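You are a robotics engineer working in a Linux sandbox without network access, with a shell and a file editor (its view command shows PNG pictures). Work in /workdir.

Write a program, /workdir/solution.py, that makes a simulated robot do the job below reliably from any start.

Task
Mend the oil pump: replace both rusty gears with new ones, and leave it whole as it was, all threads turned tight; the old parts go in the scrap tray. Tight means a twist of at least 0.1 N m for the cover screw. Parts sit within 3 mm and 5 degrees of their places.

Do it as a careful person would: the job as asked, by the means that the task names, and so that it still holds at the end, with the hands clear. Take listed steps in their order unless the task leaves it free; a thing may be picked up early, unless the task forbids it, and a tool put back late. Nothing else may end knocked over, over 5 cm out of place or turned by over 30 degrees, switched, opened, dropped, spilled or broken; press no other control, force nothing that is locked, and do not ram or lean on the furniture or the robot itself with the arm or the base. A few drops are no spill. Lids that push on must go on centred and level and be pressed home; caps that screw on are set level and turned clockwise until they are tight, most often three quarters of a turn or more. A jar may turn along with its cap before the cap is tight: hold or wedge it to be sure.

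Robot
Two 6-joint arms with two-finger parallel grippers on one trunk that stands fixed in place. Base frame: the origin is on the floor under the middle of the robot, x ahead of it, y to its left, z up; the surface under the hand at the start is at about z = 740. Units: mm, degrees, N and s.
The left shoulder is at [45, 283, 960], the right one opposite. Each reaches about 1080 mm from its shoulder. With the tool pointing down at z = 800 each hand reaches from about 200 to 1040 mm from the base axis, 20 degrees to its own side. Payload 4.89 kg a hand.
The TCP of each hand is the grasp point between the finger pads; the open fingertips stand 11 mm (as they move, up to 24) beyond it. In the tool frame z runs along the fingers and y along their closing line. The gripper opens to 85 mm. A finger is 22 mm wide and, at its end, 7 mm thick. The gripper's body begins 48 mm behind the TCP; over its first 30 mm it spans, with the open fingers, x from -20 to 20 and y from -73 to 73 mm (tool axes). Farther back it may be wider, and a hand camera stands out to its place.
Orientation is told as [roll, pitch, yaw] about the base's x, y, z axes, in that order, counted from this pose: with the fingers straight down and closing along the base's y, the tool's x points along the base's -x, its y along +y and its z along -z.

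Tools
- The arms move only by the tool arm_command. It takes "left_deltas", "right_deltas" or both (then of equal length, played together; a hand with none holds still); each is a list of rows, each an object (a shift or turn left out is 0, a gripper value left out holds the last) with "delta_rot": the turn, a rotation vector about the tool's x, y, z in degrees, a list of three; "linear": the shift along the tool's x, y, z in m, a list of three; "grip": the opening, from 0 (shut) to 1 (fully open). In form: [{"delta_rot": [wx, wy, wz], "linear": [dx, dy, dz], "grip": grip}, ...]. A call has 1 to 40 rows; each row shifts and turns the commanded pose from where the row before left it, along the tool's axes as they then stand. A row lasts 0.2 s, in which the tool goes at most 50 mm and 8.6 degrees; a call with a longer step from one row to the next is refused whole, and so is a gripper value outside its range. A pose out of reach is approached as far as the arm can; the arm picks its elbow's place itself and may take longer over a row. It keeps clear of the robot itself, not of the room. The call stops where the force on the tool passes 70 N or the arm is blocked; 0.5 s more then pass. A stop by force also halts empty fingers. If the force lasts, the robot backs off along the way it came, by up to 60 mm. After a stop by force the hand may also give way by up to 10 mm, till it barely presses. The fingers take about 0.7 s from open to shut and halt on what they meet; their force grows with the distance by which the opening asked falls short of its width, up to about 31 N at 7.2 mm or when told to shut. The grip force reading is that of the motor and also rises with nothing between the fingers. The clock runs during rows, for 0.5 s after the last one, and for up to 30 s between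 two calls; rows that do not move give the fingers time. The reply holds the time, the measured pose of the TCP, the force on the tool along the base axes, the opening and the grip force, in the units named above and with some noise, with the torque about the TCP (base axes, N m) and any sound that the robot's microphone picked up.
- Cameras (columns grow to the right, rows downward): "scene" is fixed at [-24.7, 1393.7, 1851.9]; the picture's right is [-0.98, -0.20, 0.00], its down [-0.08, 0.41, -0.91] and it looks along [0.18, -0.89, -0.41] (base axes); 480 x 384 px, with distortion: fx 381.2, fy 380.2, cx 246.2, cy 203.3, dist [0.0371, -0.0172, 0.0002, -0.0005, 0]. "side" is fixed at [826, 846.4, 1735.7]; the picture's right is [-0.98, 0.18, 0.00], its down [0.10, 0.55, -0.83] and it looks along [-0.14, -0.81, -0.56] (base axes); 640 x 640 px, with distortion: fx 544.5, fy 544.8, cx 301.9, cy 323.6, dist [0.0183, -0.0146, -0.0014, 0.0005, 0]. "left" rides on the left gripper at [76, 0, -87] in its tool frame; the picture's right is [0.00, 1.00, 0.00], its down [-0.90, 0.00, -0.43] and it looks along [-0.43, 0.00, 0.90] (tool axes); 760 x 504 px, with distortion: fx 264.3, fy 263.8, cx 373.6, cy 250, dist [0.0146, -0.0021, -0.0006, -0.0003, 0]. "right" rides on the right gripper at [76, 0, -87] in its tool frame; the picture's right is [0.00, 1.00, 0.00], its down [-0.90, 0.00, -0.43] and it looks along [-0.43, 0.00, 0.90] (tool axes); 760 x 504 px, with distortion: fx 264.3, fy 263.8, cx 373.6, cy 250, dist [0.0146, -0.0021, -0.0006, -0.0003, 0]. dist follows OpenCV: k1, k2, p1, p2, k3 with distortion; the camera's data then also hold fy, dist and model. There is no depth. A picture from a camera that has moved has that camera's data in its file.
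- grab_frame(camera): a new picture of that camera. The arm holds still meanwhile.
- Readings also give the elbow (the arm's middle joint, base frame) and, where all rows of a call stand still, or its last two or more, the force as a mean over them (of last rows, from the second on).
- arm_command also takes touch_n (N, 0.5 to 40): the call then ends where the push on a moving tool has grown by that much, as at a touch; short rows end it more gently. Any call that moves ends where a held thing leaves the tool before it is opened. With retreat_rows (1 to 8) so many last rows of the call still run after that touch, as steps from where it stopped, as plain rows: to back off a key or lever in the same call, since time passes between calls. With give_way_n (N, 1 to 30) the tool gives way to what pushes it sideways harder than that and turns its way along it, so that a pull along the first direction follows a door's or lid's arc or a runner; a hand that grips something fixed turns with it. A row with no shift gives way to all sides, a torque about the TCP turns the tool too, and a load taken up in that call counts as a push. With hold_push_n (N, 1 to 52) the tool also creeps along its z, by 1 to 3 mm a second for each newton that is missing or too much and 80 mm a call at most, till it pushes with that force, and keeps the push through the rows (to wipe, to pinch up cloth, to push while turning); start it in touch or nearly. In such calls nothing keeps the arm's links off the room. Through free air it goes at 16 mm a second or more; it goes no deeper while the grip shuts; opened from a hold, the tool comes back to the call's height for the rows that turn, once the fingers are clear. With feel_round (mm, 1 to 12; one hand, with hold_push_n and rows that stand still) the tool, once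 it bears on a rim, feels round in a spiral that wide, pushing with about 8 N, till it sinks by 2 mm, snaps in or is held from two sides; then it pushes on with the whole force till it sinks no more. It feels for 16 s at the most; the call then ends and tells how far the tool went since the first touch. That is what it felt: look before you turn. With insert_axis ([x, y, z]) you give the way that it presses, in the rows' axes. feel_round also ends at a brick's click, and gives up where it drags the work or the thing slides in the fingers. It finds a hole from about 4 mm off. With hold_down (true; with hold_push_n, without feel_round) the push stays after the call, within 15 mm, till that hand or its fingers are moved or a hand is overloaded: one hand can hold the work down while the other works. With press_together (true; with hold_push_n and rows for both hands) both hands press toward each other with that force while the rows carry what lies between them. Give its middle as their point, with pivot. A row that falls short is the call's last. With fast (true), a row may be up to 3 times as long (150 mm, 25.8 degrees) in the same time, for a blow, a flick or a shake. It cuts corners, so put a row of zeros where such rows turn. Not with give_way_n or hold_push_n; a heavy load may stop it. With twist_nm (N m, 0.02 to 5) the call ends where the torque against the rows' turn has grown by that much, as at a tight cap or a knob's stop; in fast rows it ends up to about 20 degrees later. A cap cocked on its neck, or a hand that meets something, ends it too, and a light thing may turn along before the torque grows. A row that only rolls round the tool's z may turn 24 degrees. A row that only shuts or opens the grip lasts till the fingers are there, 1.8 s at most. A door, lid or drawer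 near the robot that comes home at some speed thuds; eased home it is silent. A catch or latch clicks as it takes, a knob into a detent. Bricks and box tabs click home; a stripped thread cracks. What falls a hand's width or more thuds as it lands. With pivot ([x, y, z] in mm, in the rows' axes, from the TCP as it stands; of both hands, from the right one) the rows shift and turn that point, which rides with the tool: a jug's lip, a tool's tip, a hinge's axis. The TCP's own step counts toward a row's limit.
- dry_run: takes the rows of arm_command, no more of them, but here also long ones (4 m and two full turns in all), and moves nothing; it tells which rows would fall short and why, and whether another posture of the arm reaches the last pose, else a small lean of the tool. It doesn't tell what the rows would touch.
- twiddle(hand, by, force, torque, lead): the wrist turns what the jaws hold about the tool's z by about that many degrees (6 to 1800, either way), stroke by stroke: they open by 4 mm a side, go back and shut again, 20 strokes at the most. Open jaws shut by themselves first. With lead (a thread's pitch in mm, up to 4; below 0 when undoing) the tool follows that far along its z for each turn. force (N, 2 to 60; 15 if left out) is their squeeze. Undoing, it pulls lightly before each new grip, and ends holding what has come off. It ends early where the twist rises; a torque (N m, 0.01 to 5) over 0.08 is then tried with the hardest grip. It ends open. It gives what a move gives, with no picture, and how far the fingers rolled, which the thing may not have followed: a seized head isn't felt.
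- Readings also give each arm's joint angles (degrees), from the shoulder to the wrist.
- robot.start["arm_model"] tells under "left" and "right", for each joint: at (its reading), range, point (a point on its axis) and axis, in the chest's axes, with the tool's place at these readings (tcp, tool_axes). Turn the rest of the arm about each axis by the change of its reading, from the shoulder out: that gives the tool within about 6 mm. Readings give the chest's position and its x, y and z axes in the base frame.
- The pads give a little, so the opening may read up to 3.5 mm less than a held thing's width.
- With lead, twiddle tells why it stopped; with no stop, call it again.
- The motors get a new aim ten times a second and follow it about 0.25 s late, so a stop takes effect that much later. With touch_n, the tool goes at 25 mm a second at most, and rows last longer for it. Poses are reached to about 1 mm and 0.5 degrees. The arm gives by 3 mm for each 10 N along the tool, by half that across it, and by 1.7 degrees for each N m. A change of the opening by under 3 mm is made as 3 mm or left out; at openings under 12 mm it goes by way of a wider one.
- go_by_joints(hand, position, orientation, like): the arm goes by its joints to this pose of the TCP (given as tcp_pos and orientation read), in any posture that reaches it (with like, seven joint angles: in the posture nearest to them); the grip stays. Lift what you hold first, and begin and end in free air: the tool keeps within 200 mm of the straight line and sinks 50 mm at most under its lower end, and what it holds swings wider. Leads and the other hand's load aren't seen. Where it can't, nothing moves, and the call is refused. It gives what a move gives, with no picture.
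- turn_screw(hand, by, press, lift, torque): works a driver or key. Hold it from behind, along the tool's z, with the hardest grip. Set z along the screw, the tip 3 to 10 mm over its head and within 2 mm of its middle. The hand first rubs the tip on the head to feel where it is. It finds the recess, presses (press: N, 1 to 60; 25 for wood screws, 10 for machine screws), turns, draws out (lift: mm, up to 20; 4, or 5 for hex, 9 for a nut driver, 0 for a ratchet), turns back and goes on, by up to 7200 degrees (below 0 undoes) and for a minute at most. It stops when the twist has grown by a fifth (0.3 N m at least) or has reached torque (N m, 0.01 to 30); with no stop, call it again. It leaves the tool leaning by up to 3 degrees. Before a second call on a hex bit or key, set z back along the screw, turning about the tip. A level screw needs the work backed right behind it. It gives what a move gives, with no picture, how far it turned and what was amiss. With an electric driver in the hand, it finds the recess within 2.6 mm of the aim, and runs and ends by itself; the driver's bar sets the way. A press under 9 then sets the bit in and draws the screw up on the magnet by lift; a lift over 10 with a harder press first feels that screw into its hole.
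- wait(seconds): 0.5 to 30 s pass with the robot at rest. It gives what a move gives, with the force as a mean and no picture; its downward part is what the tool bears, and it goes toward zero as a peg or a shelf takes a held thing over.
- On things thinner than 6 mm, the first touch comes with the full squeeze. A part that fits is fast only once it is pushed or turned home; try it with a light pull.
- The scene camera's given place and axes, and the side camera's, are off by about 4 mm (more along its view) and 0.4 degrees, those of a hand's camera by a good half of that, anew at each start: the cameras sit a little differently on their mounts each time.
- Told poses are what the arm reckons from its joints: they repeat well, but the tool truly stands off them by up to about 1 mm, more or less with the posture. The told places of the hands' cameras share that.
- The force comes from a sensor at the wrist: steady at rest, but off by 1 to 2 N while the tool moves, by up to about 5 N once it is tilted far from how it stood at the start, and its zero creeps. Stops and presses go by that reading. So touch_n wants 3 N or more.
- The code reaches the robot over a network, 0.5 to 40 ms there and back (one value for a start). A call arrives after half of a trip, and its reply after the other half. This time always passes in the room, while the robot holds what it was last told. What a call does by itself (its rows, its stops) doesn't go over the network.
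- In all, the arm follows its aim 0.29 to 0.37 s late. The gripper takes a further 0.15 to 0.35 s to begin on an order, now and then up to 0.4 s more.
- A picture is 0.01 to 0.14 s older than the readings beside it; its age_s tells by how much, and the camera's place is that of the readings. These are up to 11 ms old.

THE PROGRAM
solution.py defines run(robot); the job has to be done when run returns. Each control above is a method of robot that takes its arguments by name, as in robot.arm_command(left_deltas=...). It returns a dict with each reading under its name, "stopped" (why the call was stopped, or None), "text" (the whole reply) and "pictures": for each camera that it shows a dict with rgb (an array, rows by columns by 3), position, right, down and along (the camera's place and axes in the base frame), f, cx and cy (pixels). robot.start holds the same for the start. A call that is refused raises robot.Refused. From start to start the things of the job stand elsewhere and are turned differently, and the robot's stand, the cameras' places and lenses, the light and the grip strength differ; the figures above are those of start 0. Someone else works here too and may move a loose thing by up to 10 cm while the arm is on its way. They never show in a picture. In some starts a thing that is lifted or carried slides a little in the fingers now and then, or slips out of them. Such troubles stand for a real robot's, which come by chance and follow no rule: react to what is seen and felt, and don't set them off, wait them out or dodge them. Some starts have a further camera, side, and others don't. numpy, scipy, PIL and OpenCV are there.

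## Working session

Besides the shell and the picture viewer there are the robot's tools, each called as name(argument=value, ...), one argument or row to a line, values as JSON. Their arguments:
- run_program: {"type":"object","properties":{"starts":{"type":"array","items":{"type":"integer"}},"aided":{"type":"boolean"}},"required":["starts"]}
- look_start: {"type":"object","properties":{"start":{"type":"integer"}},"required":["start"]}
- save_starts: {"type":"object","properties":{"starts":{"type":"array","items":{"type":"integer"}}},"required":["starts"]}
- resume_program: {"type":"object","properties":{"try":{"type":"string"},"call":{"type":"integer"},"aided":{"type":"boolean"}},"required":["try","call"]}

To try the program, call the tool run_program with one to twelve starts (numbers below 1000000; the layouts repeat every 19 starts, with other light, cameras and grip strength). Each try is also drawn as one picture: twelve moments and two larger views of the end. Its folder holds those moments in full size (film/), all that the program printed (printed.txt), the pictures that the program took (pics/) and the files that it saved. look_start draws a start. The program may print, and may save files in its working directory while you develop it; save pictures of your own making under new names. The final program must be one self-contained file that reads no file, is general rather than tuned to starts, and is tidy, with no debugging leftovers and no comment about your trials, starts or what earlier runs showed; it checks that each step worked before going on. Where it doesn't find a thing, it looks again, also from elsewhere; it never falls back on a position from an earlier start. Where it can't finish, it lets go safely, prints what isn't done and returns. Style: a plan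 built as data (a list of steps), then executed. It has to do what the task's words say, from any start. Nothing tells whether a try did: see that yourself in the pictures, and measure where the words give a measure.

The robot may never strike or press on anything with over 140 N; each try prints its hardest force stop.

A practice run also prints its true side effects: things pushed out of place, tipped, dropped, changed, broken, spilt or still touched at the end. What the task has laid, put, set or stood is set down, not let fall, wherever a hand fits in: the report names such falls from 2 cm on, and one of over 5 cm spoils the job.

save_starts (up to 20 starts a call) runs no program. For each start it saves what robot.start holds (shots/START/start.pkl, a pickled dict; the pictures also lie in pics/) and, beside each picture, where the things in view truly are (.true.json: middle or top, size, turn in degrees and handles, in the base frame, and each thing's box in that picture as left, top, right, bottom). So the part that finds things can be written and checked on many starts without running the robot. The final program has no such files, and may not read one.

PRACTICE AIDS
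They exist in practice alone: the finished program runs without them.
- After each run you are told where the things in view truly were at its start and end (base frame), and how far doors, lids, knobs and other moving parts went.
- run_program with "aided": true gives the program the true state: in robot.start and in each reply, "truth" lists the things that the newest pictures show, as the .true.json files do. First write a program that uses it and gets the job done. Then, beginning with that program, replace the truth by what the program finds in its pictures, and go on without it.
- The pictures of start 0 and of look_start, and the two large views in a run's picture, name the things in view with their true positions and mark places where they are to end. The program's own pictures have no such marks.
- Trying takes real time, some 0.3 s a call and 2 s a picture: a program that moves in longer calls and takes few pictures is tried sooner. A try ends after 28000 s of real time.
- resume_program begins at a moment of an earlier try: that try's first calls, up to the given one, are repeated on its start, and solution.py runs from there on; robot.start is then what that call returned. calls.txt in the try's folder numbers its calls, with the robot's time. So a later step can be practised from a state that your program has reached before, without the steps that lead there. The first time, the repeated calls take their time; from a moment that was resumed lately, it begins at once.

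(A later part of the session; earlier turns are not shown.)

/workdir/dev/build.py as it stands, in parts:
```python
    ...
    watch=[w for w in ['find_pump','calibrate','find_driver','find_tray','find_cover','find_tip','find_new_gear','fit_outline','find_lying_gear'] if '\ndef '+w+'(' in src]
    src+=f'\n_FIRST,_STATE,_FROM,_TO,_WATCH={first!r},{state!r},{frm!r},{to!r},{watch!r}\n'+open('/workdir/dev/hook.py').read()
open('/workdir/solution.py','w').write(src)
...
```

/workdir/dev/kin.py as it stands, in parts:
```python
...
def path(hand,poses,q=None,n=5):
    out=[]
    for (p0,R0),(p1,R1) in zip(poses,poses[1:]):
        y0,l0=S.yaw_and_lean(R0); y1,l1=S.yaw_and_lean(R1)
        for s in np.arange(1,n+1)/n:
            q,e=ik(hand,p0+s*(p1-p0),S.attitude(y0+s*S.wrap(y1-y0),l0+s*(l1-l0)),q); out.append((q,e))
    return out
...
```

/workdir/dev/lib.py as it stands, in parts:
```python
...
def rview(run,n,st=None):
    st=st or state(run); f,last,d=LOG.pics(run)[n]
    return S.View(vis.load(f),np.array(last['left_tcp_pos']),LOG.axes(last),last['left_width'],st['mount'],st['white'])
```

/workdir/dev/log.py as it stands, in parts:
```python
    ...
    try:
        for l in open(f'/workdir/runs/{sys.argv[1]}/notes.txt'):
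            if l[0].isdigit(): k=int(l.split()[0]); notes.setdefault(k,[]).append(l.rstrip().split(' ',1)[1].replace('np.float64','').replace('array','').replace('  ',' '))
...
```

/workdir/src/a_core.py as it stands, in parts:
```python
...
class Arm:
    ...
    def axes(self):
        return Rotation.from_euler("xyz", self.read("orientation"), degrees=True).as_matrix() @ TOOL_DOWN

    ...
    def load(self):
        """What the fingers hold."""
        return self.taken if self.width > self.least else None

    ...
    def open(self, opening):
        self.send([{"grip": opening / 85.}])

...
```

run_program(
  starts=[100,101,102,103,104,105,106,107,108,109,110,112],
  aided=true,
)

```text
start 100: the program ran to its end; ended at 435 s after 182 calls; force stops 1, the hardest at 85 N; side effects: pump scrap tipped; pump driver is still touched; pump scrap is still touched; picture: runs/022_start100/film.png
truly, at the start (base frame, mm): new gear middle [619.0, 39.0, 768.0], turned 138.0 degrees; new gear middle [710.0, 71.0, 768.0], turned 21.0 degrees; pump cover middle [725.0, -38.0, 810.0], turned -135.0 degrees; cover screw middle [738.0, 6.0, 800.0], turned -135.0 degrees; cover screw middle [770.0, -26.0, 800.0], turned -135.0 degrees; cover screw middle [697.0, -66.0, 800.0], turned -135.0 degrees; scrap tray top [524.0, -117.0, 744.0], turned -136.0 degrees; scrap tray middle [524.0, -117.0, 755.0], turned -136.0 degrees; stubby screwdriver middle [790.0, 175.0, 756.0], turned -129.0 degrees; leaflet middle [845.0, -193.0, 873.0], turned -137.0 degrees; screw block middle [844.0, 131.0, 747.0], turned -138.0 degrees; gear block middle [890.0, 77.0, 755.0], turned -137.0 degrees
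truly, at the end (base frame, mm): new gear middle [619.0, 39.0, 768.0], turned 138.0 degrees; new gear middle [710.0, 71.0, 768.0], turned 21.0 degrees; pump cover middle [726.0, -38.0, 810.0], turned -135.0 degrees; cover screw middle [738.0, 6.0, 806.0], turned -39.0 degrees; cover screw middle [770.0, -26.0, 806.0], turned 26.0 degrees; cover screw middle [697.0, -66.0, 806.0], turned 114.0 degrees; scrap tray top [684.0, 33.0, 931.0], turned 38.0 degrees; stubby screwdriver middle [659.0, 4.0, 1003.0], turned -10.0 degrees; scrap tray middle [679.0, 43.0, 934.0], turned 38.0 degrees; leaflet middle [845.0, -193.0, 873.0], turned -137.0 degrees; screw block middle [844.0, 131.0, 747.0], turned -138.0 degrees; gear block middle [890.0, 77.0, 755.0], turned -137.0 degrees
undo screw 1: the screwdriver shifted in the hand
   at call 54 t 135
take the cover off: the left hand fell short
   at call 126 t 341
back off: the left hand fell short
   at call 127 t 342
take the cover off: the left hand was stopped: stopped in row 7 (right hand): the force on the tool passed its limit at 85 N (the readings are from after the stop); the commanded pose is now the measured one
   at call 130 t 345
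take the cover off: the cover is stuck
   at call 141 t 362
undo screw 1: the right hand did not get hold of the screwdriver
   at call 160 t 404
undo screw 1: the right hand did not get hold of the screwdriver
   at call 169 t 417
undo screw 1: the right hand did not get hold of the screwdriver
   at call 178 t 430
Not done: undo screw 1, undo screw 2, undo screw 3, take the cover off, scrap rusty gear 1, scrap rusty gear 2, fit new gear 1, fit new gear 2, put the cover on, start screw 1, start screw 2, start screw 3, tighten screw 1, tighten screw 2, tighten screw 3, put the screwdriver back, draw the hands back
calls 182 real 799 s

start 101: the program ran to its end; ended at 389 s after 155 calls; force stops 0; side effects: pump driver is still touched; picture: runs/022_start101/film.png
truly, at the start (base frame, mm): new gear middle [1036.0, 99.0, 768.0], turned -174.0 degrees; new gear middle [712.0, 86.0, 768.0], turned -16.0 degrees; pump cover middle [725.0, -38.0, 810.0], turned -135.0 degrees; cover screw middle [738.0, 7.0, 800.0], turned -135.0 degrees; cover screw middle [770.0, -26.0, 800.0], turned -135.0 degrees; cover screw middle [697.0, -66.0, 800.0], turned -135.0 degrees; scrap tray top [552.0, -132.0, 744.0], turned -127.0 degrees; stubby screwdriver middle [802.0, 181.0, 756.0], turned -133.0 degrees; screw block middle [832.0, 125.0, 747.0], turned -138.0 degrees; scrap tray middle [552.0, -132.0, 755.0], turned -127.0 degrees; gear block middle [869.0, 44.0, 755.0], turned -148.0 degrees; leaflet middle [908.0, -142.0, 873.0], turned -136.0 degrees
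truly, at the end (base frame, mm): new gear middle [1036.0, 99.0, 768.0], turned -174.0 degrees; new gear middle [712.0, 86.0, 768.0], turned -16.0 degrees; pump cover middle [626.0, 50.0, 752.0], turned -73.0 degrees; cover screw middle [670.0, 45.0, 750.0], turned -146.0 degrees; cover screw middle [638.0, 12.0, 744.0], turned 101.0 degrees; rusty gear middle [739.0, -24.0, 784.0], turned -133.0 degrees; rusty gear middle [717.0, -46.0, 784.0], turned -120.0 degrees; scrap tray top [552.0, -132.0, 744.0], turned -127.0 degrees; stubby screwdriver middle [630.0, -327.0, 985.0], turned 160.0 degrees; leaflet middle [908.0, -142.0, 873.0], turned -136.0 degrees; gear block middle [869.0, 44.0, 755.0], turned -148.0 degrees; screw block middle [832.0, 125.0, 747.0], turned -138.0 degrees; scrap tray middle [552.0, -132.0, 755.0], turned -127.0 degrees
undo screw 3: the screwdriver shifted in the hand
   at call 106 t 294
take the cover off: the left hand fell short
   at call 126 t 341
back off: the left hand fell short
   at call 127 t 342
take the cover off: the left hand was stopped: stopped in row 7 (left hand): the arm was blocked; the commanded pose is now the measured one
   at call 135 t 356
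take the cover off: the left hand did not get hold of the cover
   at call 145 t 373
take the cover off: the left hand did not get hold of the cover
   at call 153 t 386
Not done: take the cover off, scrap rusty gear 1, scrap rusty gear 2, fit new gear 1, fit new gear 2, put the cover on, start screw 1, start screw 2, start screw 3, tighten screw 1, tighten screw 2, tighten screw 3, put the screwdriver back, draw the hands back
calls 155 real 721 s

start 102: the program ran to its end; ended at 313 s after 122 calls; force stops 0; side effects: pump driver is still touched; picture: runs/022_start102/film.png
truly, at the start (base frame, mm): new gear middle [668.0, 114.0, 768.0], turned -10.0 degrees; new gear middle [596.0, -25.0, 768.0], turned -27.0 degrees; pump cover middle [725.0, -38.0, 810.0], turned -135.0 degrees; cover screw middle [738.0, 6.0, 800.0], turned -135.0 degrees; cover screw middle [770.0, -26.0, 800.0], turned -135.0 degrees; cover screw middle [697.0, -66.0, 800.0], turned -135.0 degrees; scrap tray top [561.0, -148.0, 744.0], turned -123.0 degrees; scrap tray middle [561.0, -148.0, 755.0], turned -123.0 degrees; stubby screwdriver middle [761.0, 168.0, 756.0], turned -118.0 degrees; leaflet middle [850.0, -213.0, 873.0], turned -133.0 degrees; screw block middle [830.0, 117.0, 747.0], turned -135.0 degrees
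truly, at the end (base frame, mm): new gear middle [668.0, 114.0, 768.0], turned -10.0 degrees; new gear middle [596.0, -25.0, 768.0], turned -27.0 degrees; pump cover middle [725.0, -38.0, 810.0], turned -135.0 degrees; cover screw middle [738.0, 6.0, 806.0], turned -59.0 degrees; cover screw middle [770.0, -26.0, 806.0], turned -104.0 degrees; cover screw middle [697.0, -66.0, 800.0], turned -135.0 degrees; scrap tray top [561.0, -148.0, 744.0], turned -123.0 degrees; stubby screwdriver middle [774.0, -23.0, 885.0], turned 97.0 degrees; leaflet middle [850.0, -213.0, 873.0], turned -133.0 degrees; screw block middle [830.0, 117.0, 747.0], turned -135.0 degrees; gear block middle [903.0, 73.0, 755.0], turned -143.0 degrees; scrap tray middle [561.0, -148.0, 755.0], turned -123.0 degrees; precombustion cup middle [940.0, 333.0, 749.0], turned -75.0 degrees
undo screw 1: the screw did not come out
   at call 41 t 80
undo screw 2: the screwdriver shifted in the hand
   at call 86 t 250
undo screw 2: the screw is stuck
   at call 100 t 280
undo screw 2: the screw is stuck
   at call 110 t 296
undo screw 2: the screw is stuck
   at call 120 t 312
Not done: undo screw 2, undo screw 3, take the cover off, scrap rusty gear 1, scrap rusty gear 2, fit new gear 1, fit new gear 2, put the cover on, start screw 1, start screw 2, start screw 3, tighten screw 1, tighten screw 2, tighten screw 3, put the screwdriver back, draw the hands back
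calls 122 real 478 s

start 103: the program ran to its end; ended at 363 s after 155 calls; force stops 4, the hardest at 84 N; side effects: none; picture: runs/022_start103/film.png
truly, at the start (base frame, mm): new gear middle [729.0, 151.0, 768.0], turned 74.0 degrees; new gear middle [676.0, 122.0, 768.0], turned -141.0 degrees; pump cover middle [796.0, 33.0, 810.0], turned -135.0 degrees; cover screw middle [808.0, 77.0, 800.0], turned -135.0 degrees; cover screw middle [841.0, 45.0, 800.0], turned -135.0 degrees; cover screw middle [768.0, 4.0, 800.0], turned -135.0 degrees; scrap tray top [617.0, -78.0, 744.0], turned -149.0 degrees; scrap tray middle [617.0, -78.0, 755.0], turned -149.0 degrees; leaflet middle [975.0, -93.0, 873.0], turned -137.0 degrees
truly, at the end (base frame, mm): new gear middle [729.0, 151.0, 768.0], turned 74.0 degrees; new gear middle [676.0, 122.0, 768.0], turned -141.0 degrees; pump cover middle [681.0, 53.0, 752.0], turned -135.0 degrees; cover screw middle [692.0, 97.0, 750.0], turned -48.0 degrees; cover screw middle [725.0, 65.0, 750.0], turned 130.0 degrees; cover screw middle [653.0, 27.0, 750.0], turned -72.0 degrees; rusty gear middle [810.0, 46.0, 784.0], turned -135.0 degrees; rusty gear middle [788.0, 25.0, 784.0], turned -117.0 degrees; scrap tray top [616.0, -79.0, 744.0], turned -148.0 degrees; scrap tray middle [616.0, -79.0, 755.0], turned -148.0 degrees; stubby screwdriver middle [642.0, 14.0, 760.0], turned -57.0 degrees; leaflet middle [975.0, -93.0, 873.0], turned -137.0 degrees; screw block middle [887.0, 187.0, 747.0], turned -135.0 degrees
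take the cover off: the left hand fell short
   at call 112 t 305
back off: the left hand fell short
   at call 113 t 306
scrap rusty gear 1: the left hand was stopped: stopped in row 3 (right hand): the held thing left the tool; the commanded pose is now the measured one
   at call 133 t 339
back off: the right hand was stopped: stopped in row 10 (right hand): the force on the tool passed its limit at 84 N (the readings are from after the stop) (hand on the other arm); the commanded pose is now the measured one
   at call 135 t 344
scrap rusty gear 1: the left hand was stopped: stopped in row 3 (right hand): the force on the tool passed its limit at 70 N (the readings are from after the stop) (hand on the other arm); the commanded pose is now the measured one
   at call 140 t 350
scrap rusty gear 1: the left hand was stopped: stopped in row 5 (right hand): the force on the tool passed its limit at 70 N (the readings are from after the stop); the commanded pose is now the measured one
   at call 150 t 360
scrap rusty gear 1: the left hand was stopped: stopped in row 5 (right hand): the force on the tool passed its limit at 71 N (the readings are from after the stop); the commanded pose is now the measured one
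   at call 153 t 362
Not done: scrap rusty gear 1, scrap rusty gear 2, fit new gear 1, fit new gear 2, put the cover on, start screw 1, start screw 2, start screw 3, tighten screw 1, tighten screw 2, tighten screw 3, put the screwdriver back, draw the hands back
calls 155 real 656 s

start 104: the program ran to its end; ended at 393 s after 178 calls; force stops 3, the hardest at 96 N; side effects: pump driver on the floor; picture: runs/022_start104/film.png
truly, at the start (base frame, mm): new gear middle [736.0, 95.0, 768.0], turned 102.0 degrees; new gear middle [678.0, 27.0, 768.0], turned 3.0 degrees; pump cover middle [796.0, -38.0, 810.0], turned -135.0 degrees; cover screw middle [808.0, 7.0, 800.0], turned -135.0 degrees; cover screw middle [841.0, -26.0, 800.0], turned -135.0 degrees; cover screw middle [768.0, -66.0, 800.0], turned -135.0 degrees; scrap tray top [611.0, -133.0, 744.0], turned -124.0 degrees; scrap tray middle [611.0, -133.0, 755.0], turned -124.0 degrees; leaflet middle [906.0, -200.0, 873.0], turned -135.0 degrees; stubby screwdriver middle [891.0, 188.0, 756.0], turned -133.0 degrees
truly, at the end (base frame, mm): new gear middle [736.0, 95.0, 768.0], turned 102.0 degrees; new gear middle [678.0, 27.0, 768.0], turned 3.0 degrees; pump cover middle [820.0, 150.0, 752.0], turned -135.0 degrees; cover screw middle [831.0, 195.0, 750.0], turned -72.0 degrees; cover screw middle [863.0, 162.0, 750.0], turned 18.0 degrees; cover screw middle [791.0, 122.0, 750.0], turned 15.0 degrees; rusty gear middle [620.0, -102.0, 772.0], turned -129.0 degrees; rusty gear middle [788.0, -46.0, 784.0], turned -118.0 degrees; scrap tray top [611.0, -134.0, 744.0], turned -124.0 degrees; leaflet middle [906.0, -200.0, 873.0], turned -135.0 degrees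; screw block middle [887.0, 101.0, 747.0], turned -139.0 degrees; gear block middle [965.0, 67.0, 755.0], turned -130.0 degrees; scrap tray middle [611.0, -134.0, 755.0], turned -124.0 degrees; precombustion cup middle [1011.0, 333.0, 749.0], turned -75.0 degrees
take up the screwdriver: the screwdriver slipped out of the left hand
   at call 18 t 27
take the cover off: the left hand fell short
   at call 123 t 316
back off: the left hand fell short
   at call 124 t 317
scrap rusty gear 1: something is in the hand's way
   at call 158 t 367
back off: the left hand was stopped: stopped in row 7 (left hand): the force on the tool passed its limit at 79 N (the readings are from after the stop) (hand on the other arm); the commanded pose is now the measured one
   at call 159 t 369
scrap rusty gear 1: the left hand was stopped: stopped in row 5 (right hand): the force on the tool passed its limit at 96 N (the readings are from after the stop) (hand on the other arm); the commanded pose is now the measured one
   at call 160 t 370
back off: the screwdriver slipped out of the right hand
   at call 162 t 374
scrap rusty gear 1: the left hand was stopped: stopped in row 5 (left hand): the force on the tool passed its limit at 86 N (the readings are from after the stop) (hand on the other arm); the commanded pose is now the measured one
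   at call 166 t 378
scrap rusty gear 1: the left hand did not get hold of a rusty gear
   at call 176 t 390
Not done: scrap rusty gear 1, scrap rusty gear 2, fit new gear 1, fit new gear 2, put the cover on, start screw 1, start screw 2, start screw 3, tighten screw 1, tighten screw 2, tighten screw 3, put the screwdriver back, draw the hands back
calls 178 real 776 s

start 105: the program ran to its end; ended at 350 s after 139 calls; force stops 1, the hardest at 70 N; side effects: pump driver is still touched; picture: runs/022_start105/film.png
truly, at the start (base frame, mm): new gear middle [974.0, 139.0, 768.0], turned 20.0 degrees; new gear middle [699.0, 85.0, 768.0], turned 6.0 degrees; pump cover middle [725.0, -38.0, 810.0], turned -135.0 degrees; cover screw middle [738.0, 6.0, 800.0], turned -135.0 degrees; cover screw middle [697.0, -66.0, 800.0], turned -135.0 degrees; scrap tray top [548.0, -155.0, 744.0], turned -112.0 degrees; scrap tray middle [548.0, -155.0, 755.0], turned -112.0 degrees; stubby screwdriver middle [791.0, 211.0, 756.0], turned -121.0 degrees; leaflet middle [860.0, -192.0, 873.0], turned -132.0 degrees
truly, at the end (base frame, mm): new gear middle [974.0, 139.0, 768.0], turned 20.0 degrees; new gear middle [699.0, 85.0, 768.0], turned 6.0 degrees; pump cover middle [662.0, 2.0, 752.0], turned -128.0 degrees; cover screw middle [746.0, 52.0, 744.0], turned 133.0 degrees; cover screw middle [717.0, 28.0, 744.0], turned 165.0 degrees; cover screw middle [595.0, -30.0, 744.0], turned 106.0 degrees; rusty gear middle [739.0, -25.0, 784.0], turned -134.0 degrees; rusty gear middle [717.0, -46.0, 784.0], turned -120.0 degrees; scrap tray top [548.0, -155.0, 744.0], turned -112.0 degrees; stubby screwdriver middle [630.0, -330.0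, 985.0], turned 164.0 degrees; leaflet middle [860.0, -192.0, 873.0], turned -132.0 degrees; screw block middle [823.0, 107.0, 747.0], turned -131.0 degrees; gear block middle [891.0, 64.0, 755.0], turned -135.0 degrees; scrap tray middle [548.0, -155.0, 755.0], turned -112.0 degrees
take the cover off: the left hand fell short
   at call 110 t 305
back off: the left hand fell short
   at call 111 t 305
take the cover off: the left hand was stopped: stopped in row 7 (left hand): the force on the tool passed its limit at 70 N (the readings are from after the stop); the commanded pose is now the measured one
   at call 119 t 318
take the cover off: the left hand did not get hold of the cover
   at call 129 t 335
take the cover off: the left hand did not get hold of the cover
   at call 137 t 348
Not done: take the cover off, scrap rusty gear 1, scrap rusty gear 2, fit new gear 1, fit new gear 2, put the cover on, start screw 1, start screw 2, start screw 3, tighten screw 1, tighten screw 2, tighten screw 3, put the screwdriver back, draw the hands back
calls 139 real 570 s

start 106: the program ran to its end; ended at 370 s after 144 calls; force stops 0; side effects: pump driver is still touched; picture: runs/022_start106/film.png
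truly, at the start (base frame, mm): new gear middle [719.0, 67.0, 768.0], turned -166.0 degrees; new gear middle [1043.0, 87.0, 768.0], turned -140.0 degrees; pump cover middle [761.0, -73.0, 810.0], turned -135.0 degrees; cover screw middle [773.0, -29.0, 800.0], turned -135.0 degrees; cover screw middle [733.0, -102.0, 800.0], turned -135.0 degrees; scrap tray top [574.0, -191.0, 744.0], turned -161.0 degrees; scrap tray middle [574.0, -191.0, 755.0], turned -161.0 degrees; leaflet middle [911.0, -205.0, 873.0], turned -132.0 degrees
truly, at the end (base frame, mm): new gear middle [719.0, 67.0, 768.0], turned -166.0 degrees; new gear middle [1043.0, 87.0, 768.0], turned -140.0 degrees; pump cover middle [690.0, -29.0, 752.0], turned -136.0 degrees; cover screw middle [670.0, 22.0, 744.0], turned 31.0 degrees; cover screw middle [747.0, 37.0, 744.0], turned 117.0 degrees; cover screw middle [661.0, -57.0, 750.0], turned -91.0 degrees; rusty gear middle [775.0, -60.0, 784.0], turned -134.0 degrees; rusty gear middle [753.0, -82.0, 784.0], turned -121.0 degrees; scrap tray top [574.0, -191.0, 744.0], turned -161.0 degrees; stubby screwdriver middle [669.0, -358.0, 994.0], turned 154.0 degrees; leaflet middle [911.0, -205.0, 873.0], turned -132.0 degrees; gear block middle [911.0, 20.0, 755.0], turned -135.0 degrees; screw block middle [864.0, 69.0, 747.0], turned -139.0 degrees; scrap tray middle [574.0, -191.0, 755.0], turned -161.0 degrees
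take the cover off: the left hand fell short
   at call 114 t 320
back off: the left hand fell short
   at call 115 t 322
take the cover off: something is in the hand's way
   at call 124 t 337
take the cover off: the left hand did not get hold of the cover
   at call 134 t 355
take the cover off: the left hand did not get hold of the cover
   at call 142 t 368
Not done: take the cover off, scrap rusty gear 1, scrap rusty gear 2, fit new gear 1, fit new gear 2, put the cover on, start screw 1, start screw 2, start screw 3, tighten screw 1, tighten screw 2, tighten screw 3, put the screwdriver back, draw the hands back
calls 144 real 666 s

start 107: the program ran to its end; ended at 357 s after 141 calls; force stops 1, the hardest at 70 N; side effects: pump driver is still touched; picture: runs/022_start107/film.png
truly, at the start (base frame, mm): new gear middle [729.0, 101.0, 768.0], turned 25.0 degrees; new gear middle [623.0, 17.0, 768.0], turned 117.0 degrees; pump cover middle [725.0, -38.0, 810.0], turned -135.0 degrees; cover screw middle [738.0, 6.0, 800.0], turned -135.0 degrees; cover screw middle [770.0, -26.0, 800.0], turned -135.0 degrees; cover screw middle [697.0, -66.0, 800.0], turned -135.0 degrees; scrap tray top [561.0, -93.0, 744.0], turned -164.0 degrees; scrap tray middle [561.0, -93.0, 755.0], turned -164.0 degrees; leaflet middle [826.0, -224.0, 873.0], turned -133.0 degrees; stubby screwdriver middle [792.0, 208.0, 756.0], turned -96.0 degrees
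truly, at the end (base frame, mm): new gear middle [729.0, 101.0, 768.0], turned 25.0 degrees; new gear middle [623.0, 17.0, 768.0], turned 117.0 degrees; pump cover middle [666.0, 25.0, 752.0], turned -88.0 degrees; cover screw middle [659.0, 78.0, 749.0], turned -73.0 degrees; cover screw middle [722.0, 93.0, 744.0], turned 52.0 degrees; cover screw middle [652.0, -110.0, 750.0], turned 54.0 degrees; rusty gear middle [739.0, -25.0, 784.0], turned -133.0 degrees; rusty gear middle [717.0, -46.0, 784.0], turned -120.0 degrees; scrap tray top [561.0, -93.0, 744.0], turned -164.0 degrees; stubby screwdriver middle [629.0, -329.0, 998.0], turned 166.0 degrees; leaflet middle [826.0, -224.0, 873.0], turned -133.0 degrees; screw block middle [821.0, 104.0, 747.0], turned -140.0 degrees; scrap tray middle [561.0, -93.0, 755.0], turned -164.0 degrees; gear block middle [920.0, 91.0, 755.0], turned -139.0 degrees
take the cover off: the left hand fell short
   at call 112 t 311
back off: the left hand fell short
   at call 113 t 312
take the cover off: the left hand was stopped: stopped in row 7 (right hand): the force on the tool passed its limit at 70 N (the readings are from after the stop); the commanded pose is now the measured one
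   at call 121 t 325
take the cover off: the left hand did not get hold of the cover
   at call 131 t 341
take the cover off: the left hand did not get hold of the cover
   at call 139 t 355
Not done: take the cover off, scrap rusty gear 1, scrap rusty gear 2, fit new gear 1, fit new gear 2, put the cover on, start screw 1, start screw 2, start screw 3, tighten screw 1, tighten screw 2, tighten screw 3, put the screwdriver back, draw the hands back
calls 141 real 630 s

start 108: the program ran to its end; ended at 391 s after 176 calls; force stops 0; side effects: pump driver is still touched; picture: runs/022_start108/film.png
truly, at the start (base frame, mm): new gear middle [1012.0, 200.0, 768.0], turned 13.0 degrees; new gear middle [741.0, 24.0, 768.0], turned 135.0 degrees; pump cover middle [796.0, -38.0, 810.0], turned -135.0 degrees; cover screw middle [808.0, 6.0, 800.0], turned -135.0 degrees; cover screw middle [841.0, -26.0, 800.0], turned -135.0 degrees; cover screw middle [768.0, -66.0, 800.0], turned -135.0 degrees; scrap tray top [642.0, -77.0, 744.0], turned -150.0 degrees; scrap tray middle [642.0, -77.0, 755.0], turned -150.0 degrees; stubby screwdriver middle [843.0, 197.0, 756.0], turned -106.0 degrees; leaflet middle [880.0, -254.0, 873.0], turned -137.0 degrees; screw block middle [903.0, 96.0, 747.0], turned -138.0 degrees; precombustion cup middle [1011.0, 333.0, 749.0], turned -75.0 degrees
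truly, at the end (base frame, mm): new gear middle [1012.0, 200.0, 768.0], turned 13.0 degrees; new gear middle [741.0, 24.0, 768.0], turned 135.0 degrees; pump cover middle [777.0, 82.0, 752.0], turned -135.0 degrees; cover screw middle [789.0, 127.0, 750.0], turned 135.0 degrees; cover screw middle [821.0, 94.0, 750.0], turned 36.0 degrees; cover screw middle [748.0, 54.0, 750.0], turned 28.0 degrees; rusty gear middle [648.0, -29.0, 763.0], turned -155.0 degrees; rusty gear middle [788.0, -46.0, 784.0], turned -117.0 degrees; scrap tray top [643.0, -77.0, 744.0], turned -150.0 degrees; stubby screwdriver middle [706.0, -324.0, 993.0], turned 154.0 degrees; screw block middle [903.0, 96.0, 747.0], turned -138.0 degrees; scrap tray middle [643.0, -77.0, 755.0], turned -150.0 degrees; leaflet middle [880.0, -254.0, 873.0], turned -137.0 degrees; gear block middle [1024.0, 30.0, 755.0], turned -122.0 degrees; precombustion cup middle [1011.0, 333.0, 749.0], turned -75.0 degrees
take the cover off: the left hand fell short
   at call 112 t 303
back off: the left hand fell short
   at call 113 t 304
scrap rusty gear 1: something is in the hand's way
   at call 142 t 346
scrap rusty gear 1: the left hand did not get hold of a rusty gear
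   at call 154 t 362
scrap rusty gear 1: the left hand did not get hold of a rusty gear
   at call 164 t 375
scrap rusty gear 1: the left hand did not get hold of a rusty gear
   at call 174 t 388
Not done: scrap rusty gear 1, scrap rusty gear 2, fit new gear 1, fit new gear 2, put the cover on, start screw 1, start screw 2, start screw 3, tighten screw 1, tighten screw 2, tighten screw 3, put the screwdriver back, draw the hands back
calls 176 real 737 s

start 109: the program ran to its end; ended at 86 s after 54 calls; force stops 0; side effects: pump driver is still touched; picture: runs/022_start109/film.png
truly, at the start (base frame, mm): new gear middle [886.0, 16.0, 768.0], turned 109.0 degrees; new gear middle [1024.0, 296.0, 768.0], turned 132.0 degrees; pump cover middle [796.0, 33.0, 810.0], turned -135.0 degrees; cover screw middle [808.0, 77.0, 800.0], turned -135.0 degrees; cover screw middle [841.0, 45.0, 800.0], turned -135.0 degrees; cover screw middle [768.0, 4.0, 800.0], turned -135.0 degrees; scrap tray top [651.0, -36.0, 744.0], turned -148.0 degrees; scrap tray middle [651.0, -36.0, 755.0], turned -148.0 degrees; stubby screwdriver middle [753.0, 152.0, 756.0], turned -162.0 degrees; leaflet middle [948.0, -123.0, 873.0], turned -136.0 degrees; screw block middle [899.0, 215.0, 747.0], turned -146.0 degrees
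truly, at the end (base frame, mm): new gear middle [886.0, 16.0, 768.0], turned 109.0 degrees; new gear middle [1024.0, 296.0, 768.0], turned 132.0 degrees; pump cover middle [796.0, 33.0, 810.0], turned -135.0 degrees; cover screw middle [808.0, 77.0, 800.0], turned -135.0 degrees; cover screw middle [841.0, 45.0, 800.0], turned -135.0 degrees; cover screw middle [768.0, 4.0, 800.0], turned -135.0 degrees; scrap tray top [651.0, -36.0, 744.0], turned -148.0 degrees; stubby screwdriver middle [659.0, 8.0, 1008.0], turned 5.0 degrees; scrap tray middle [651.0, -36.0, 755.0], turned -148.0 degrees; leaflet middle [948.0, -123.0, 873.0], turned -136.0 degrees; wrist pin middle [542.0, -514.0, 789.0], turned -110.0 degrees; wrist pin middle [511.0, -551.0, 789.0], turned -122.0 degrees; screw block middle [899.0, 215.0, 747.0], turned -146.0 degrees; gear block middle [961.0, 111.0, 755.0], turned -146.0 degrees; wrist pin middle [555.0, -591.0, 789.0], turned -122.0 degrees
take up the screwdriver: the right hand did not get hold of the screwdriver
   at call 23 t 41
take up the screwdriver: the right hand did not get hold of the screwdriver
   at call 32 t 54
take up the screwdriver: the right hand did not get hold of the screwdriver
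   at call 41 t 68
take up the screwdriver: the right hand did not get hold of the screwdriver
   at call 50 t 81
Not done: take up the screwdriver, undo screw 1, undo screw 2, undo screw 3, take the cover off, scrap rusty gear 1, scrap rusty gear 2, fit new gear 1, fit new gear 2, put the cover on, start screw 1, start screw 2, start screw 3, tighten screw 1, tighten screw 2, tighten screw 3, put the screwdriver back, draw the hands back
calls 54 real 131 s

start 110: the program ran to its end; ended at 642 s after 352 calls; force stops 3, the hardest at 85 N; side effects: pump gear is still touched; picture: runs/022_start110/film.png
truly, at the start (base frame, mm): new gear middle [789.0, 145.0, 768.0], turned -141.0 degrees; new gear middle [743.0, 78.0, 768.0], turned 14.0 degrees; pump cover middle [796.0, 33.0, 810.0], turned -135.0 degrees; cover screw middle [808.0, 77.0, 800.0], turned -135.0 degrees; cover screw middle [841.0, 45.0, 800.0], turned -135.0 degrees; cover screw middle [768.0, 4.0, 800.0], turned -135.0 degrees; scrap tray top [640.0, -98.0, 744.0], turned -128.0 degrees; scrap tray middle [640.0, -98.0, 755.0], turned -128.0 degrees; stubby screwdriver middle [840.0, 277.0, 756.0], turned -118.0 degrees; screw block middle [912.0, 205.0, 747.0], turned -131.0 degrees; leaflet middle [940.0, -96.0, 873.0], turned -133.0 degrees; precombustion cup middle [1011.0, 404.0, 749.0], turned -75.0 degrees
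truly, at the end (base frame, mm): new gear middle [810.0, 46.0, 784.0], turned -101.0 degrees; new gear middle [788.0, 22.0, 871.0], turned 30.0 degrees; pump cover middle [675.0, 54.0, 752.0], turned -136.0 degrees; cover screw middle [689.0, 97.0, 750.0], turned 50.0 degrees; cover screw middle [721.0, 65.0, 750.0], turned 131.0 degrees; cover screw middle [648.0, 25.0, 750.0], turned -92.0 degrees; rusty gear middle [620.0, -76.0, 761.0], turned -46.0 degrees; rusty gear middle [674.0, -115.0, 761.0], turned -39.0 degrees; scrap tray top [640.0, -98.0, 744.0], turned -128.0 degrees; stubby screwdriver middle [723.0, 38.0, 770.0], turned 37.0 degrees; leaflet middle [940.0, -96.0, 873.0], turned -133.0 degrees; scrap tray middle [640.0, -98.0, 755.0], turned -128.0 degrees; gear block middle [954.0, 124.0, 755.0], turned -135.0 degrees; screw block middle [912.0, 205.0, 747.0], turned -131.0 degrees
undo screw 2: the screwdriver's tip missed the screw
   at call 61 t 146
undo screw 3: the screwdriver shifted in the hand
   at call 108 t 312
take the cover off: the left hand fell short
   at call 128 t 358
back off: the left hand fell short
   at call 129 t 359
scrap rusty gear 1: the left hand was stopped: stopped in row 3 (right hand): the held thing left the tool; the commanded pose is now the measured one
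   at call 149 t 391
back off: the right hand was stopped: stopped in row 9 (left hand): the force on the tool passed its limit at 85 N (the readings are from after the stop) (hand on the other arm); the commanded pose is now the measured one
   at call 151 t 395
scrap rusty gear 1: the left hand was stopped: stopped in row 5 (right hand): the force on the tool passed its limit at 85 N (the readings are from after the stop) (hand on the other arm); the commanded pose is now the measured one
   at call 159 t 404
scrap rusty gear 1: the left hand was stopped: stopped in row 6 (left hand): the force on the tool passed its limit at 81 N (the readings are from after the stop) (hand on the other arm); the commanded pose is now the measured one
   at call 165 t 408
fit new gear 1: the gear did not go in
   at call 229 t 497
fit new gear 2: the gear did not go in
   at call 274 t 553
fit new gear 2: the gear did not go in
   at call 299 t 582
fit new gear 2: the gear did not go in
   at call 325 t 611
fit new gear 2: the gear did not go in
   at call 350 t 639
Not done: fit new gear 2, put the cover on, start screw 1, start screw 2, start screw 3, tighten screw 1, tighten screw 2, tighten screw 3, put the screwdriver back, draw the hands back
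calls 352 real 1179 s

start 112: the program ran to its end; ended at 532 s after 282 calls; force stops 0; side effects: pump driver is still touched; picture: runs/022_start112/film.png
truly, at the start (base frame, mm): new gear middle [756.0, 63.0, 768.0], turned 125.0 degrees; new gear middle [829.0, 136.0, 768.0], turned -124.0 degrees; pump cover middle [867.0, 33.0, 810.0], turned -135.0 degrees; cover screw middle [839.0, 4.0, 800.0], turned -135.0 degrees; scrap tray top [684.0, -20.0, 744.0], turned -142.0 degrees
truly, at the end (base frame, mm): new gear middle [859.0, 25.0, 784.0], turned 171.0 degrees; new gear middle [881.0, 46.0, 784.0], turned -97.0 degrees; pump cover middle [867.0, 33.0, 810.0], turned -135.0 degrees; cover screw middle [879.0, 77.0, 806.0], turned -47.0 degrees; cover screw middle [911.0, 45.0, 806.0], turned -46.0 degrees; cover screw middle [839.0, 4.0, 806.0], turned 127.0 degrees; rusty gear middle [654.0, 22.0, 762.0], turned 146.0 degrees; rusty gear middle [713.0, -46.0, 761.0], turned -57.0 degrees; scrap tray top [684.0, -20.0, 744.0], turned -142.0 degrees; stubby screwdriver middle [778.0, -256.0, 984.0], turned 153.0 degrees; scrap tray middle [684.0, -20.0, 755.0], turned -142.0 degrees; leaflet middle [1055.0, -76.0, 873.0], turned -133.0 degrees; screw block middle [945.0, 196.0, 747.0], turned -133.0 degrees
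undo screw 1: the screwdriver shifted in the hand
   at call 46 t 108
take the cover off: the left hand fell short
   at call 118 t 311
back off: the left hand fell short
   at call 119 t 312
scrap rusty gear 1: the scrap tray was not found
   at call 170 t 379
start screw 1: the left hand fell short
   at call 271 t 525
start screw 1: the left hand fell short
   at call 274 t 527
start screw 1: the left hand fell short
   at call 277 t 529
start screw 1: the left hand fell short
   at call 280 t 531
Not done: start screw 1, start screw 2, start screw 3, tighten screw 1, tighten screw 2, tighten screw 3, put the screwdriver back, draw the hands back
calls 282 real 1108 s
```

```bash
cd /workdir && python3 - <<'E'
import json,glob
for r in sorted(glob.glob('runs/022_*')):
    for l in open(r+'/log.jsonl'):
        d=json.loads(l)
        k=[k for k in d if 'out of reach' in k]
        if k and (r.endswith(('100','103','112'))): print(r[-3:],d['n'],'>'.join(d['where'][-5:-3]),d['left_tcp_pos'],d['left_orientation'],d['left_joint angles'],d[k[0]][:110])
E
python3 dev/log.py 022_start103 106 113 | cut -c1-170; python3 dev/log.py 022_start109 14 32 | cut -c1-170
```

```text
100 126 take_cover_off:998>free_left_hand:822 [684.4, 19.1, 1048.0] [-33.4, 11.2, -58.1] [16.5, 65.0, 0.0, 1.2, 35.5, 72.3, -43.2] row 2 (row 2: joint 3 at its end (1 is at the shoulder); short by 9.0 mm and 0.0 degrees)
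100 127 back_off:1138 [683.9, 20.3, 1048.9] [-33.5, 11.2, -58.1] [16.4, 65.0, 0.0, 1.1, 35.3, 72.3, -43.3] row 1 (row 1: joint 3 at its end (1 is at the shoulder); short by 8.0 mm and 0.0 degrees)
103 112 take_cover_off:998>free_left_hand:822 [683.7, 15.9, 1046.7] [-33.3, 11.1, -58.1] [16.7, 64.0, 0.0, 3.7, 37.1, 72.2, -43.0] row 2 (row 2: joint 3 at its end (1 is at the shoulder); short by 11.0 mm and 0.0 degrees)
103 113 back_off:1138 [684.1, 17.1, 1046.9] [-33.4, 11.1, -58.1] [16.6, 64.9, 0.0, 1.6, 35.9, 72.2, -43.1] row 1 (row 1: joint 3 at its end (1 is at the shoulder); short by 8.0 mm and 0.0 degrees)
112 118 take_cover_off:998>free_left_hand:822 [684.4, 17.7, 1046.7] [-33.2, 11.3, -58.1] [16.6, 65.1, 0.0, 1.1, 35.7, 72.4, -42.9] row 2 (row 2: joint 3 at its end (1 is at the shoulder); short by 11.0 mm and 0.0 degrees)
112 119 back_off:1138 [683.5, 19.5, 1049.2] [-33.2, 11.3, -58.1] [16.5, 65.0, 0.0, 1.1, 35.4, 72.5, -43.0] row 1 (row 1: joint 3 at its end (1 is at the shoulder); short by 8.0 mm and 0.0 degrees)
112 271 take_driver_from_right_hand:796>travel:641 [708.5, 21.0, 1032.8] [-29.0, 9.6, -57.6] [16.4, 65.3, 0.0, 2.5, 41.3, 74.4, -42.3] row 11 (row 11: joint 3 at its end (1 is at the shoulder); short by 28.0 mm and 5.0 degrees)
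112 274 take_driver_from_right_hand:796>travel:641 [691.7, 21.2, 1045.1] [-31.7, 10.8, -57.7] [16.4, 64.0, 0.0, 3.7, 38.5, 73.1, -42.6] row 1 (row 1: joint 3 at its end (1 is at the shoulder); short by 9.0 mm and 2.0 degrees)
112 277 take_driver_from_right_hand:796>travel:641 [689.6, 20.7, 1046.9] [-32.5, 10.6, -57.8] [16.3, 63.7, 0.0, 3.9, 38.0, 72.6, -43.1] row 1 (row 1: joint 3 at its end (1 is at the shoulder); short by 6.0 mm and 1.0 degrees)
112 280 take_driver_from_right_hand:796>travel:641 [687.5, 20.7, 1048.5] [-32.5, 10.6, -57.8] [16.4, 62.1, 0.0, 6.9, 39.4, 72.6, -43.0] row 1 (row 1: joint 3 at its end (1 is at the shoulder); short by 4.0 mm and 1.0 degrees)
106 292 undo_screw>stroke>follow [767.4   6.  888.4] [  0   0 115] F [1.2 0.8 6.4] w 35.3 40.0 drv[ 3.3 -0.2 27.4]y-64t80 
      # feel z 812.91 screw [767.67  3.85] tip [ 1.94 0.43 75.5 ] F [ 0.6 -0.4 5.7] twist -0.01 w 35.30
107 294 undo_screw>leave [767.2   6.3 894.5] [  0   0 116] F [1.1 1.2 0.6] w 35.3 40.0 drv[ 3.8 -0.3 26.5]y-63t81 
108 297 give_driver_to_right_hand>travel [651.6   6.2 998. ] [-33  11 -58] F [-0.9 -0.2 -0.7] w 35.3 40.0 drv[ 4.  -0.8 27.1]y-178t72 
109 301 eft_hand>give_driver_to_right_hand [651.5   6.2 998.1] [-33  11 -58] F [-0.2  0.1 -1.1] w 35.3 40.0 drv[ 3.9 -0.7 27.2]y-178t72 
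110 303 and>give_driver_to_right_hand>take [650.7   6.7 998.1] [-34  11 -58] F [-2.7  1.  -0.6] w 35.3 5.9 drv[ 4.   0.2 26.6]y-178t72 
111 304 and>give_driver_to_right_hand>open [651.9   6.6 997.9] [-34  11 -58] F [-0.6  0.2  0.1] w 55.2 5.6 drv[ 6.6 -1.5 28.1]y-176t73 
112 305 take_cover_off>free_left_hand [ 683.7   15.9 1046.7] [-33  11 -58] F [-0.5 -0.1 -0.1] w 55.2 5.6 
      # TROUBLE take the cover off the left hand fell short
113 306 back_off [ 684.1   17.1 1046.9] [-33  11 -58] F [-0.6 -0.3 -0.4] w 55.2 5.6 
      # TROUBLE back off the left hand fell short
14    pic river>pick_up_driver>seek>look
      # find_driver 0.6790497 (([793.25, 166.71, 757. ]), (20.0))
15 22 hold_driver>pick_up_driver [769.4 157.3 820.3] [   0    0 -160] F [0.6 0.3 0.3] w 55.2 85.2 
16 25 old_driver>pick_up_driver>approach [769.  158.5 765.6] [   0    0 -160] F [ 0.3  0.4 -0.1] w 55.2 85.2 drv[-17.3   0.7   9.6]y-162t0 
17 28 hold_driver>pick_up_driver>take [769.  158.5 765.7] [   0    0 -160] F [-0.2  0.8  0. ] w 35.5 85.2 drv[-16.9  -0.2   9.7]y-160t0 
18 30 hold_driver>pick_up_driver [769.  158.4 892.1] [   0    0 -160] F [ 0.   0.5 -1.8] w 35.5 85.2 drv[-17.2   0.4   9.2]y-160t1 
19    pic give_driver_to_right_hand>look
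      # find_driver 0.5929894 (([-2. , 1.8, 0. ]), (1.0))
20 34 give_driver_to_right_hand>travel [643.1  16.2 997. ] [-63 -53   5] F [ 1.9 -1.5 -3.2] w 35.5 85.2 drv[-17.3   0.2   9.7]y5t73 
21 38 d_driver>give_driver_to_right_hand [643.1  16.1 997.1] [-63 -53   6] F [ 1.8 -1.2 -3. ] w 35.5 40.0 drv[-17.3   0.2   9.7]y5t73 
22 40 ver>give_driver_to_right_hand>take [643.1  16.1 997.1] [-63 -53   5] F [ 1.4 -0.7 -3.3] w 35.5 0.0 drv[-17.3   0.2   9.7]y5t73 
23 41 ive_driver_to_right_hand>take>open [643.1  16.1 997.1] [-63 -53   5] F [ 1.5 -1.1 -2.8] w 35.5 40.0 drv[-17.3   0.2   9.7]y5t73 
      # TROUBLE take up the screwdriver the right hand did not get hold of the screwdriver
24 42 back_off>open [643.1  16.1 997.1] [-63 -53   5] F [ 1.6 -1.1 -2.9] w 35.5 40.0 drv[-17.3   0.2   9.7]y5t73 
25 45 back_off>right_hand_aside [643.   16.4 997.2] [-63 -53   5] F [ 1.5 -1.6 -3. ] w 35.5 40.0 drv[-18.   -0.3   9.7]y5t73 
26 46 back_off [644.1  16.2 997. ] [-63 -53   5] F [ 1.  -0.9 -3.3] w 35.5 40.0 drv[-17.3   0.1   9.7]y5t73 
27    pic back_off>look
28    pic give_driver_to_right_hand>look
      # find_driver 0.5700893 (([0., 2., 0.]), (1.0))
29 47 give_driver_to_right_hand>travel [643.   16.3 996.8] [-63 -53   5] F [ 0.9 -0.7 -2.9] w 35.5 40.0 drv[-17.6   0.    9.8]y5t73 
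30 51 d_driver>give_driver_to_right_hand [643.   16.4 996.8] [-63 -53   6] F [ 1.6 -0.6 -2.8] w 35.5 40.0 drv[-17.5  -0.    9.9]y5t73 
31 53 ver>give_driver_to_right_hand>take [643.   16.3 996.8] [-63 -53   5] F [ 1.6 -1.  -3. ] w 35.5 0.0 drv[-17.6   0.    9.8]y5t73 
32 54 ive_driver_to_right_hand>take>open [643.   16.3 996.8] [-63 -53   5] F [ 1.4 -1.2 -2.9] w 35.5 40.0 drv[-17.6   0.    9.8]y5t73 
      # TROUBLE take up the screwdriver the right hand did not get hold of the screwdriver
```

```bash
cd /workdir && cat > dev/feel.py <<'E'
"""feel.py RUN n0 n1: one short line per screw call"""
import sys,json,numpy as np,re
sys.path.insert(0,'/workdir/dev'); import log
L=log.load(sys.argv[1]); a,b=int(sys.argv[2]),int(sys.argv[3])
N={}
for l in open(f'/workdir/runs/{sys.argv[1]}/notes.txt'):
    if l[0].isdigit(): N.setdefault(int(l.split()[0]),[]).append(l.strip())
for d in L:
    if a<=d['n']<=b and 'left_tcp_pos' in d:
        p,R=np.array(d['left_tcp_pos']),log.axes(d); dr=[t for t in d['truth'] if 'driver' in t[0]]; sc=[t for t in d['truth'] if t[0]=='cover screw']
        f=[x for x in N.get(d['n'],[]) if ' feel ' in x]; w=[x.split(':')[0] for x in d['where']]
        o=re.sub(r'\s+',' ',f[0].split('feel ')[1]) if f else ''
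        m=re.match(r'z (\S+) screw .* tip (\[.*?\]) F (\[.*?\]) twist (\S+)',o)
        s=min(sc,key=lambda t:np.hypot(*(t[1]-p)[:2])) if sc else None
        print(d['n'],[x for x in w if x not in('send','push','move','follow')][-1][:8],'w',d['left_width'],*( [R.T@(dr[0][1]-p),'t',dr[0][3]] if dr else []),*(m.groups() if m else []),*(['scr',s[1][2],s[2],s[3]] if s else []),(d.get('stopped') or '')[29:55])
E
python3 dev/feel.py 022_start100 46 58; echo; python3 dev/feel.py 022_start101 100 108; echo; python3 dev/feel.py 022_start102 30 42;  python3 dev/feel.py 022_start102 80 101
```

```text
46 stroke w 34.8 [ 3.1 -0.2 27.1] t 84 814.51 [ 2.57 2.1 75.6 ] [0.1 0.2 6.2] -0.02 scr 804.0 54.0 0 
47 stroke w 34.8 [ 3.7 -0.6 27.4] t 84 814.79 [ 2.64 2.24 75.6 ] [-0.9 0.7 6.9] -0.02 scr 805.0 101.0 0 
48 stroke w 34.8 [ 3.2  0.3 27.8] t 84 815.20 [ 2.69 2.39 75.6 ] [ 0.6 -0.6 6.7] 0.00 scr 805.0 -34.0 0 
49 stroke w 34.8 [ 2.9 -0.2 28.1] t 84 815.49 [ 2.76 2.5 75.6 ] [-0.7 0.2 7.1] -0.03 scr 805.0 12.0 0 
50 stroke w 34.8 [ 3.4  0.7 27.6] t 84 815.99 [ 2.87 2.67 75.6 ] [0.9 0.1 6.5] 0.01 scr 806.0 -125.0 4 
51 stroke w 34.8 [ 3.8 -0.9 27.7] t 84 816.09 [ 2.93 2.89 75.6 ] [-1.8 1.4 7.2] -0.02 scr 806.0 -92.0 4 
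52 stroke w 34.8 [ 3.2  0.4 27.6] t 83 816.02 [ 2.8 3.18 75.6 ] [ 0.7 -0.2 8.2] -0.01 scr 806.0 90.0 3 
53 stroke w 34.8 [ 4.  -0.1 27.2] t 84 810.55 [ 2.9 3.76 75.6 ] [-0.8 0. -0.4] -0.02 scr 806.0 105.0 0 
54 stroke w 34.8 [ 2.8  0.1 27.7] t 84 810.06 [ 3.23 4.04 75.6 ] [1. 2.7 1.9] -0.01 scr 806.0 -21.0 0 
55 back_off w 34.8 [ 3.4 -0.2 28. ] t 84 scr 806.0 -10.0 0 
57 travel w 34.8 [ 3.4  0.4 27.9] t 85 scr 800.0 -135.0 0 
58 lower w 34.8 [ 3.3  0.  27.6] t 85 scr 800.0 -135.0 0 : the force on the tool ch

100 stroke w 35.1 [ 4.3  0.3 29.6] t 83 811.30 [-0.29 0.5 78.3 ] [0. 0.9 6.5] 0.01 scr 804.0 31.0 0 
101 stroke w 35.1 [ 2.5 -0.1 29.7] t 83 811.40 [-0.26 0.53 78.3 ] [ 0.9 -0.4 5.9] -0.00 scr 805.0 72.0 0 
102 stroke w 35.1 [ 3.3  0.  30.3] t 83 812.00 [-0.26 0.54 78.3 ] [0.7 0. 6.2] -0.02 scr 805.0 -63.0 0 
103 stroke w 35.1 [ 2.1 -0.1 30.4] t 83 812.10 [-0.29 0.56 78.3 ] [-0.9 1.2 8.6] -0.00 scr 805.0 -17.0 0 
104 stroke w 35.1 [ 4.3  0.3 30.1] t 83 812.80 [-0.31 0.55 78.3 ] [ 0.2 -0.7 6.1] 0.00 scr 806.0 -152.0 0 
105 stroke w 35.1 [ 2.9 -0.2 30.2] t 83 815.90 [-0.05 0.83 78.3 ] [-2. -1.3 12.5] -0.01 scr 806.0 -111.0 0 
106 stroke w 35.1 [ 3.4  0.5 30.1] t 83 815.79 [ 0.22 1.03 78.3 ] [-0.6 1. 8.8] -0.01 scr 806.0 115.0 0 
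107 back_off w 35.1 [ 3.9 -0.  30.2] t 84 scr 806.0 116.0 0 

30 lower w 35.3 [ 4.8 -0.3 28.5] t 83 scr 800.0 -135.0 0  the force on the tool cha
31 measure_ w 35.3 [ 4.4 -1.2 28.5] t 83 scr 800.0 -135.0 0 
33 travel w 35.3 [ 4.9 -0.7 28.2] t 83 scr 800.0 -135.0 0 
34 lower w 35.3 [ 4.8 -0.2 27.8] t 83 scr 800.0 -135.0 0 : the force on the tool ch
35 stroke w 35.3 [ 4.8 -0.7 28.6] t 84 810.09 [ 2.81 -0.71 76.49] [-0.7 -0.2 8.2] -0.01 scr 800.0 -89.0 0 
36 stroke w 35.3 [ 5.1 -0.1 28.2] t 83 808.72 [ 2.33 -0.24 76.49] [ 2.6 -2.5 0.1] -0.01 scr 801.0 77.0 0 
37 stroke w 35.3 [ 5.2 -0.9 28.3] t 82 807.82 [ 2. -0.26 76.49] [1.3 1.1 4.2] -0.01 scr 801.0 79.0 0 
38 stroke w 35.3 [ 5.3 -0.2 28.8] t 83 808.29 [ 2.25 -0.21 76.49] [1.2 1.9 4.8] -0.02 scr 801.0 -56.0 0 
39 stroke w 35.3 [ 5.4 -0.3 28. ] t 82 808.50 [ 2.19 -0.3 76.49] [0.5 2.5 6.8] -0.02 scr 801.0 -10.0 0 
40 stroke w 35.3 [ 4.9 -0.8 28.7] t 82 809.20 [ 2.33 -0.28 76.49] [1.3 1.7 4.7] -0.01 scr 802.0 -146.0 0 
41 leave w 35.3 [ 4.6 -0.7 28. ] t 82 scr 802.0 -146.0 0 
42 back_off w 35.3 [ 4.6 -0.2 28.1] t 82 scr 802.0 -146.0 0 
80 stroke w 35.3 [ 4.9 -0.5 28. ] t 83 813.51 [ 4.76 -0.35 76.49] [-0.6 -0.2 8. ] -0.03 scr 804.0 136.0 0 
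81 stroke w 35.3 [ 4.4 -0.1 28.3] t 84 813.79 [ 4.9 -0.3 76.49] [-1.7 -0.6 8.4] 0.00 scr 804.0 -177.0 0 
82 stroke w 35.3 [ 4.9 -0.4 27.8] t 84 814.28 [ 5.05 -0.31 76.49] [-1.1 1.1 8.2] -0.02 scr 804.0 48.0 0 
83 stroke w 35.3 [ 4.5 -1.  28. ] t 84 814.48 [ 5.27 -0.27 76.49] [-2.4 -0.9 8.6] 0.00 scr 805.0 94.0 0 
84 stroke w 35.3 [ 4.4 -0.9 28.6] t 84 815.08 [ 5.42 -0.31 76.49] [-0.4 0.5 7.5] -0.01 scr 805.0 -43.0 0 
85 stroke w 35.3 [ 4.  -0.9 28.2] t 85 809.66 [ 5.72 -0.11 76.49] [-1.7 -2.3 -0.2] -0.01 scr 805.0 -43.0 0 
86 stroke w 35.3 [ 3.3 -0.6 28. ] t 85 809.46 [ 5.99 0.17 76.49] [2.6 0.3 2.6] -0.00 scr 806.0 172.0 0 
87 back_off w 35.3 [ 3.5 -0.7 28.8] t 85 scr 806.0 174.0 0 
89 travel w 35.3 [ 3.7 -0.3 28.3] t 85 scr 800.0 -135.0 0 
90 lower w 35.3 [ 3.4 -1.3 28.4] t 85 scr 800.0 -135.0 0 : the force on the tool ch
91 measure_ w 35.3 [ 3.8 -1.  28. ] t 85 scr 800.0 -135.0 0 
93 travel w 35.3 [ 3.9 -0.4 28.1] t 85 scr 806.0 174.0 0 
94 lower w 35.3 [ 3.1 -0.5 28.4] t 85 scr 806.0 174.0 0  the force on the tool cha
95 stroke w 35.3 [ 3.9 -0.6 27.8] t 84 813.35 [-0.71 -0.93 76.45] [2.8 0.6 1.7] 0.00 scr 806.0 174.0 0 
96 stroke w 35.3 [ 3.5 -0.4 28.3] t 85 812.84 [-0.84 -1.43 76.45] [ 0.5 -0.3 2.5] -0.01 scr 806.0 33.0 0 
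97 stroke w 35.3 [ 3.7 -1.2 28.2] t 85 812.75 [-0.81 -1.44 76.45] [-0.6 -0.4 5.3] -0.02 scr 806.0 72.0 0 
98 stroke w 35.3 [ 4.1  0.1 28.4] t 85 812.95 [-0.77 -1.35 76.45] [0.4 0.3 3.8] -0.01 scr 806.0 -62.0 0 
99 stroke w 35.3 [ 3.7 -1.  28.2] t 85 812.75 [-0.78 -1.27 76.45] [-1.8 1.2 7.8] -0.03 scr 806.0 -103.0 0 
100 stroke w 36.0 [ 1.4  1.9 27.6] t 84 812.15 [-0.97 -1.28 76.45] [0.2 0.1 1.1] -0.03 scr 806.0 -113.0 0  the torque grew by the am
101 back_off w 36.0 [ 1.5  1.9 27.4] t 84 scr 806.0 -114.0 0 
```

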